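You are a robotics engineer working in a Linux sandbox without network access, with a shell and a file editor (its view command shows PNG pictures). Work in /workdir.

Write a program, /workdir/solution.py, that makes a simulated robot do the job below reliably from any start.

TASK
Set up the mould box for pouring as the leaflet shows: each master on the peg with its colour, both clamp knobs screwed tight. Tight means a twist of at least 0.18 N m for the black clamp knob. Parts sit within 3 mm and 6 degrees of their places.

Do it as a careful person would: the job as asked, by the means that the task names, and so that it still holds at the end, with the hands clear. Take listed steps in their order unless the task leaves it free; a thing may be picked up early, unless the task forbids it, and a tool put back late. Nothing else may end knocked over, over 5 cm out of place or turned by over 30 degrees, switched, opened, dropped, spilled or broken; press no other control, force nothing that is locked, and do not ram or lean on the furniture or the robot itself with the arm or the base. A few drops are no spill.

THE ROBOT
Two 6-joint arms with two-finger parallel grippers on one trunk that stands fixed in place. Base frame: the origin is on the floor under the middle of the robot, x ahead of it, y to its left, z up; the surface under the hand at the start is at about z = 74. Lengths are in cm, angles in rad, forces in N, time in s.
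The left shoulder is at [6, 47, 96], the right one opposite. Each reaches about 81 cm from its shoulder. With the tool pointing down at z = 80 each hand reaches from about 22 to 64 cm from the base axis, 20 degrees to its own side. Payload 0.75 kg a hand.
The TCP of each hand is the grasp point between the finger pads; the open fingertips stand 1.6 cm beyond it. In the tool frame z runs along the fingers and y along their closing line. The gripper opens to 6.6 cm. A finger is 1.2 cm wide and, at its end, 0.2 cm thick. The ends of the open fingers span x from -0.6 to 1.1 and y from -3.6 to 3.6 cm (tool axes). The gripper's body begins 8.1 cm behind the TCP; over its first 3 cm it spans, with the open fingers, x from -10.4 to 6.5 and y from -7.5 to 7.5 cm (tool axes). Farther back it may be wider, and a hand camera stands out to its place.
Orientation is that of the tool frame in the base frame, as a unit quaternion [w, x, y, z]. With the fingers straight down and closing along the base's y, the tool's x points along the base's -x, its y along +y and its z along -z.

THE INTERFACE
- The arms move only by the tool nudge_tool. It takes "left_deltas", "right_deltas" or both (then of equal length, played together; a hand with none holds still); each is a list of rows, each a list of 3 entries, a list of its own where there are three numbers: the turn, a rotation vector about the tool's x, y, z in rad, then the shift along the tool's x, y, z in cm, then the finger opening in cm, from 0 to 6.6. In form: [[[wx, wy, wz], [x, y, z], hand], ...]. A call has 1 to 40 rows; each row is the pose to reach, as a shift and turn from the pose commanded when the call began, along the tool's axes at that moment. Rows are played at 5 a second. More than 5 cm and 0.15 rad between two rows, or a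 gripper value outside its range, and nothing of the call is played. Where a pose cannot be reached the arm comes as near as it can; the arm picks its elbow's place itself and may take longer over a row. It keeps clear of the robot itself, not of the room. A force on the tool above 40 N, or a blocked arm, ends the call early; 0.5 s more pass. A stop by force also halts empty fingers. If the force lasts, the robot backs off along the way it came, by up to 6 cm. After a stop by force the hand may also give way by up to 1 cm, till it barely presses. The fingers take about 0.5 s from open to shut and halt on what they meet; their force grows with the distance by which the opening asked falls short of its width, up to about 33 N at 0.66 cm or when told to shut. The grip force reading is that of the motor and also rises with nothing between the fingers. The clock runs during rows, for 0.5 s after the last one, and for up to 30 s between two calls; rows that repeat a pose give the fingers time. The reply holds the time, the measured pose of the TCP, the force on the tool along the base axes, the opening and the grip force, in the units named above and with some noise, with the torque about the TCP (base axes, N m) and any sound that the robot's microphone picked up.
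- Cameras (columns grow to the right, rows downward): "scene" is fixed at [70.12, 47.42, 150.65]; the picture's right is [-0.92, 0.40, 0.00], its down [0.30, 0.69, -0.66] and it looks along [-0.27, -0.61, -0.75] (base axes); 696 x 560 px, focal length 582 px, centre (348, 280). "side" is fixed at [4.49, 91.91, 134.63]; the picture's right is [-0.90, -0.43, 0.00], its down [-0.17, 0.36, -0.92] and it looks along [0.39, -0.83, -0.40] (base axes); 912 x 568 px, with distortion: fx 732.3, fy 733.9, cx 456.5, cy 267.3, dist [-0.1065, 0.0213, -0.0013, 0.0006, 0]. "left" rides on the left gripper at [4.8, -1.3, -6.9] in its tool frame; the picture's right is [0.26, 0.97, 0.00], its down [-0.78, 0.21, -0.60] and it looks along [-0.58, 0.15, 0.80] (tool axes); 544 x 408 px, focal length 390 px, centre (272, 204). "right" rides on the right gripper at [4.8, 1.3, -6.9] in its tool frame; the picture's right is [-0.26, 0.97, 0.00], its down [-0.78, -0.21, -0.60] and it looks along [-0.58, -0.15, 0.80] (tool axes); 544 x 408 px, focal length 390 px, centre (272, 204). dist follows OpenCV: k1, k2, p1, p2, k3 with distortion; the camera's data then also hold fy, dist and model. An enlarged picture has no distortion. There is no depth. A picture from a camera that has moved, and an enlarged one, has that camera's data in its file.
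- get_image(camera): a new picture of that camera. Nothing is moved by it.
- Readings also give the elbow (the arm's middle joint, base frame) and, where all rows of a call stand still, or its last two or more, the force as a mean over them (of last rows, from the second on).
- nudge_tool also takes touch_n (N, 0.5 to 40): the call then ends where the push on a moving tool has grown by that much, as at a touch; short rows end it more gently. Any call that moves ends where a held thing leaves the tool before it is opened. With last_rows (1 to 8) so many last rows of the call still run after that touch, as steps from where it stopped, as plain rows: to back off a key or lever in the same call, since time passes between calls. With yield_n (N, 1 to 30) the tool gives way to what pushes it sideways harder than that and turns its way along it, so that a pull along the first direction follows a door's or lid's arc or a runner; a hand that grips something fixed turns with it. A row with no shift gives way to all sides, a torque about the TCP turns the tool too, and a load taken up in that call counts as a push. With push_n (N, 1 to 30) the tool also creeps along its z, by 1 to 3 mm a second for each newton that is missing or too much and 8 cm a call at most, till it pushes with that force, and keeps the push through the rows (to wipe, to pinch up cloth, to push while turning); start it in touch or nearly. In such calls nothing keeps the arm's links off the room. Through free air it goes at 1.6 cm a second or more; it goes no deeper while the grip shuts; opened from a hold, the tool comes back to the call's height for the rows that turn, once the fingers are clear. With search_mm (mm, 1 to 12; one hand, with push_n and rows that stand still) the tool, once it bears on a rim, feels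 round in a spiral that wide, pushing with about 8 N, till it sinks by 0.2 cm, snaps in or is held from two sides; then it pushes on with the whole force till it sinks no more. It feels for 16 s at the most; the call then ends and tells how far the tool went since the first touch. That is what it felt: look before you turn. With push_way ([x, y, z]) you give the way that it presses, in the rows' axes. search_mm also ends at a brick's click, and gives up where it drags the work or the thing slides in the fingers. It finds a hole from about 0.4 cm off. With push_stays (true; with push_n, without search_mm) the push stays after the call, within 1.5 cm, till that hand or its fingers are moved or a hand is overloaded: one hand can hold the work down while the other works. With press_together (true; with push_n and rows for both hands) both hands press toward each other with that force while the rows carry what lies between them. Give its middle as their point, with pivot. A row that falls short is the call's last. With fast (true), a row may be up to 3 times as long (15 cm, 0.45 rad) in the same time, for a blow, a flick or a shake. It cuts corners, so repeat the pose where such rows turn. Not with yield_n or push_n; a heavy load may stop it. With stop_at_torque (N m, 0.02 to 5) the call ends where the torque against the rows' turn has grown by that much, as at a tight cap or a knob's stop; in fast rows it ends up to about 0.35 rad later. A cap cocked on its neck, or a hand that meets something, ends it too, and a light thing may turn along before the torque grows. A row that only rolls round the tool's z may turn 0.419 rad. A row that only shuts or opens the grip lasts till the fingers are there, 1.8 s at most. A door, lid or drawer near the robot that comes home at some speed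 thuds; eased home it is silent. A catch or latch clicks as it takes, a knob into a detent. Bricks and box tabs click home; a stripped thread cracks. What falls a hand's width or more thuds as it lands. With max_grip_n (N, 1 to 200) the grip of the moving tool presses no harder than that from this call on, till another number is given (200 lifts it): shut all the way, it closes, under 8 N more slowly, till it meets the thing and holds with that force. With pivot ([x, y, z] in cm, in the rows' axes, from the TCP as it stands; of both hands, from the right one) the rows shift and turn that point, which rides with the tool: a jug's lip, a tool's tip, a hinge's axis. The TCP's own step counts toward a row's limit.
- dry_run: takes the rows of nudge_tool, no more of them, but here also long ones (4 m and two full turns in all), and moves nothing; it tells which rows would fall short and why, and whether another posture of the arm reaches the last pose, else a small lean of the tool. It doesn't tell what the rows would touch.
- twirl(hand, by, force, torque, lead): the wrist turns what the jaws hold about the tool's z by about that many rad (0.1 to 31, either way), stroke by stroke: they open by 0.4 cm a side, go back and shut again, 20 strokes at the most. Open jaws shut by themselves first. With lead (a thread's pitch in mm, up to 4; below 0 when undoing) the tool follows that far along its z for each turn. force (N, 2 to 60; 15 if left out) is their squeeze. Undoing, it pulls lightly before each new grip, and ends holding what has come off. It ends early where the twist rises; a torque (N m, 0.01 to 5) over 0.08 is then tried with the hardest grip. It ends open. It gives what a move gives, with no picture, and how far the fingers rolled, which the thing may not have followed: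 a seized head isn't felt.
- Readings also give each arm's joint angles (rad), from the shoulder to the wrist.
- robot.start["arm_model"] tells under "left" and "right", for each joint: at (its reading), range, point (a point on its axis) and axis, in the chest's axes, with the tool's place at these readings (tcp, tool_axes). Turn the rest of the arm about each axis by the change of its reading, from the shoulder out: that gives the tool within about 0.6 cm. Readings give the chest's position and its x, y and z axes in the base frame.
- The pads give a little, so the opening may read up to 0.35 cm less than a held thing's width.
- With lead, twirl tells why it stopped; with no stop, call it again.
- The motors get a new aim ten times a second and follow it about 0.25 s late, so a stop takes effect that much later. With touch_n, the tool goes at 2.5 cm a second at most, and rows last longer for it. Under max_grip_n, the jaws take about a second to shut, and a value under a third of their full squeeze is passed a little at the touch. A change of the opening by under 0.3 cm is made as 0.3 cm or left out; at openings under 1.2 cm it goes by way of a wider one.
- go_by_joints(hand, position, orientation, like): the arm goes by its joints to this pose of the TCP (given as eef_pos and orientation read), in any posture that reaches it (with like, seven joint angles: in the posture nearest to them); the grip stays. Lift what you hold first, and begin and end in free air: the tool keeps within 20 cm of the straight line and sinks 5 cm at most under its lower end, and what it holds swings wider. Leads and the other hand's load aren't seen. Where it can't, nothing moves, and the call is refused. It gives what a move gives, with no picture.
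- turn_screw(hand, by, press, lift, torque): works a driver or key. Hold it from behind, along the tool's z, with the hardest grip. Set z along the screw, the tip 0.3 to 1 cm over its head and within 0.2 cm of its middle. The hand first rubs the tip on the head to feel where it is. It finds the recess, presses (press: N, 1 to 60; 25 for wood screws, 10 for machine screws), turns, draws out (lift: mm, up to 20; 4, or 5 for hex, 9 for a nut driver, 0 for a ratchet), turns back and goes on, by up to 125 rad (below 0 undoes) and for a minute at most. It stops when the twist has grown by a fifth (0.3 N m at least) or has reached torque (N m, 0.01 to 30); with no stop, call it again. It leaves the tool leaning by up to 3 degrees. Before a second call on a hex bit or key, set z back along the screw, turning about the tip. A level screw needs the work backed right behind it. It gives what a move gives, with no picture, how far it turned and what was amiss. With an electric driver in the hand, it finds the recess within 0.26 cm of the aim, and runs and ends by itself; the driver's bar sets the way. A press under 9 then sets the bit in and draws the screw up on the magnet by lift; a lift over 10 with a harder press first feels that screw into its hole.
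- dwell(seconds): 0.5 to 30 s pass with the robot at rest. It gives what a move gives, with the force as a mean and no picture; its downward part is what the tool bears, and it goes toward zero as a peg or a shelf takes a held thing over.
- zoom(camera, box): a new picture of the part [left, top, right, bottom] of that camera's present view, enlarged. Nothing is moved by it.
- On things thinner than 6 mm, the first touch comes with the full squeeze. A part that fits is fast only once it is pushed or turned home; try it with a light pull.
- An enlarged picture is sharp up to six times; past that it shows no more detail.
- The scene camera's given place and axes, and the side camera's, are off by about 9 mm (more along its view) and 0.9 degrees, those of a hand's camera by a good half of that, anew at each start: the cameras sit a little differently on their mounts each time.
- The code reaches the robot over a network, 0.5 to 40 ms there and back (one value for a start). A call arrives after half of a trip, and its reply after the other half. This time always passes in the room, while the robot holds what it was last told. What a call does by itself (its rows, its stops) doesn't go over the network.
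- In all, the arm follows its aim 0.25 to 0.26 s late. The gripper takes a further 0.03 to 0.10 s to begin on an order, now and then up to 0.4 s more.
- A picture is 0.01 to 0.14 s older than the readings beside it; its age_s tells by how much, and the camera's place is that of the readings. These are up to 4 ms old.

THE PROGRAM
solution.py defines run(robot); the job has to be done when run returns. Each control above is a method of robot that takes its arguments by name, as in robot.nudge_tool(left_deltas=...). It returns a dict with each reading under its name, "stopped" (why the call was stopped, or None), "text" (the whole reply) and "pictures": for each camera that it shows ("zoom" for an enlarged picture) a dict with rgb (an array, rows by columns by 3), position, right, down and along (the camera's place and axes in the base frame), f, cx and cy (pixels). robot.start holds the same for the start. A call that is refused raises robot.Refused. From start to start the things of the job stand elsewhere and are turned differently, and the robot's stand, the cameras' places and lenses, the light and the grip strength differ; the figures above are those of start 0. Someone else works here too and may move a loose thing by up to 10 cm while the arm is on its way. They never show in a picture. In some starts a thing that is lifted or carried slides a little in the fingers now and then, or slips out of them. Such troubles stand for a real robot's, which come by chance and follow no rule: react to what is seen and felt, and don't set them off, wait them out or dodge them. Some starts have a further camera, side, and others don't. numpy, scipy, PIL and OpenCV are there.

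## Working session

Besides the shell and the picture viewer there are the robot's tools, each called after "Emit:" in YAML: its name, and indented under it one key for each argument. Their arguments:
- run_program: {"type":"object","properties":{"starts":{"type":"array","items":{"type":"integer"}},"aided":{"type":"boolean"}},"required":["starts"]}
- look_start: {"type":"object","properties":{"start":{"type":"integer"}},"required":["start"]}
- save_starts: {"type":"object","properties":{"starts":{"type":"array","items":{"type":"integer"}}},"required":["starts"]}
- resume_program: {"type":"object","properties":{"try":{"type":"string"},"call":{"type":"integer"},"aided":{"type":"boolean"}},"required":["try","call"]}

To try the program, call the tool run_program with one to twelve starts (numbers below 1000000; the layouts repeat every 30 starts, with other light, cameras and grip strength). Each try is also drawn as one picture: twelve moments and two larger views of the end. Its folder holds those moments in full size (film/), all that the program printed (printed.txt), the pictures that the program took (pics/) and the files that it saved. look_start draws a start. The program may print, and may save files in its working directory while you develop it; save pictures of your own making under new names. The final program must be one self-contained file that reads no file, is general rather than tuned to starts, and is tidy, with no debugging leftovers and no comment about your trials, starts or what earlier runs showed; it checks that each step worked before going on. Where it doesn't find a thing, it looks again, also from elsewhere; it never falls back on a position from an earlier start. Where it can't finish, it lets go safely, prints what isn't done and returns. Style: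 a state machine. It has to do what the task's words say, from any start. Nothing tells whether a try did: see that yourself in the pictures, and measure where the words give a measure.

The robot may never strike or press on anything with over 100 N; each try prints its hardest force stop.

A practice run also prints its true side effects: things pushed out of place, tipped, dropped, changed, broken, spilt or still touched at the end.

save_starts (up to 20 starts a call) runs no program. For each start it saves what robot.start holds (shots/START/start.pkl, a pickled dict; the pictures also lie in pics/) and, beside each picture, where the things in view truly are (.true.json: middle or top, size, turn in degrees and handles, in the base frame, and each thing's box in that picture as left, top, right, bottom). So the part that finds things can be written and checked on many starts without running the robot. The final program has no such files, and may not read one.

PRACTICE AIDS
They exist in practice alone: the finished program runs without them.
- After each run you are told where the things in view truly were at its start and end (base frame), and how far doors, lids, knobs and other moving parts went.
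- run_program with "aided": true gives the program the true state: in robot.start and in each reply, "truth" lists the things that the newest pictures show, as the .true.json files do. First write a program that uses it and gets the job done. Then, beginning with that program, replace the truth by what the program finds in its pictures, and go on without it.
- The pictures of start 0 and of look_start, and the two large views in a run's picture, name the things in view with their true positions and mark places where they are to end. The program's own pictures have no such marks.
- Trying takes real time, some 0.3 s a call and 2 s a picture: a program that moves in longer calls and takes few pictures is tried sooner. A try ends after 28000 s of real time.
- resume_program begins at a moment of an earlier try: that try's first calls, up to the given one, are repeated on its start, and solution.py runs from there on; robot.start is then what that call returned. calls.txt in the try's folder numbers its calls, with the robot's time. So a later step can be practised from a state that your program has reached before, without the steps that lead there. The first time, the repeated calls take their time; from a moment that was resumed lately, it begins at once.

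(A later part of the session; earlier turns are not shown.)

View /workdir/pics/a.png

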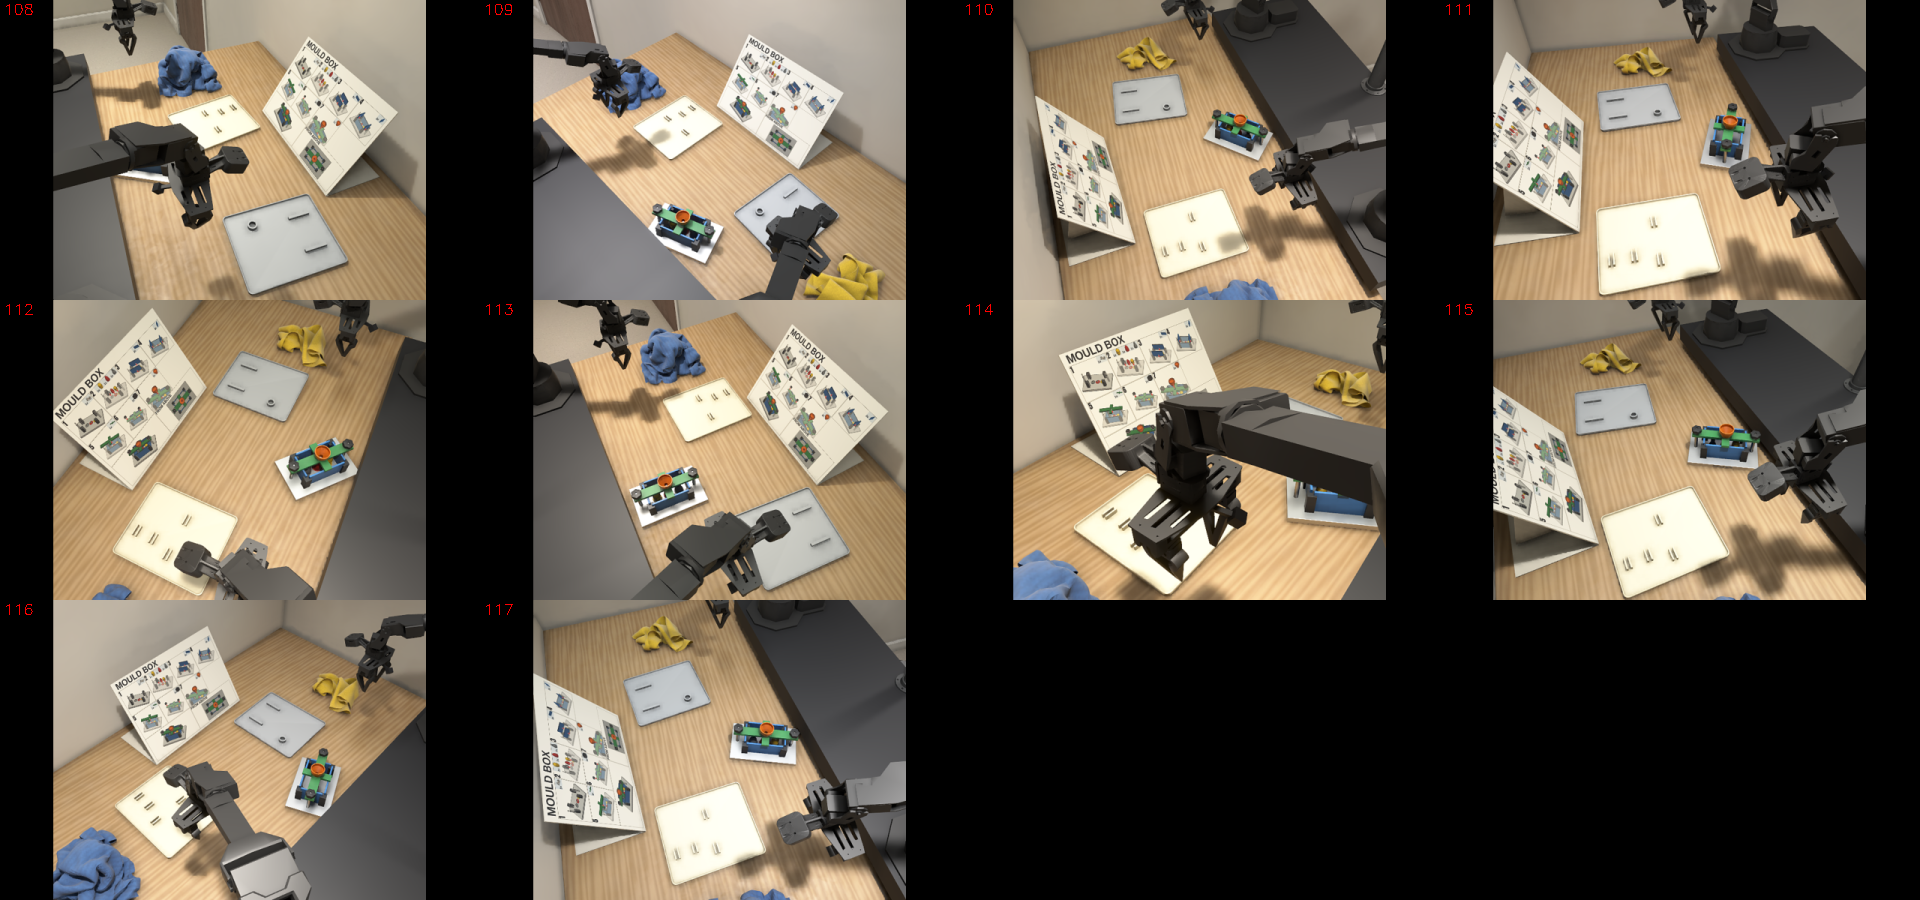

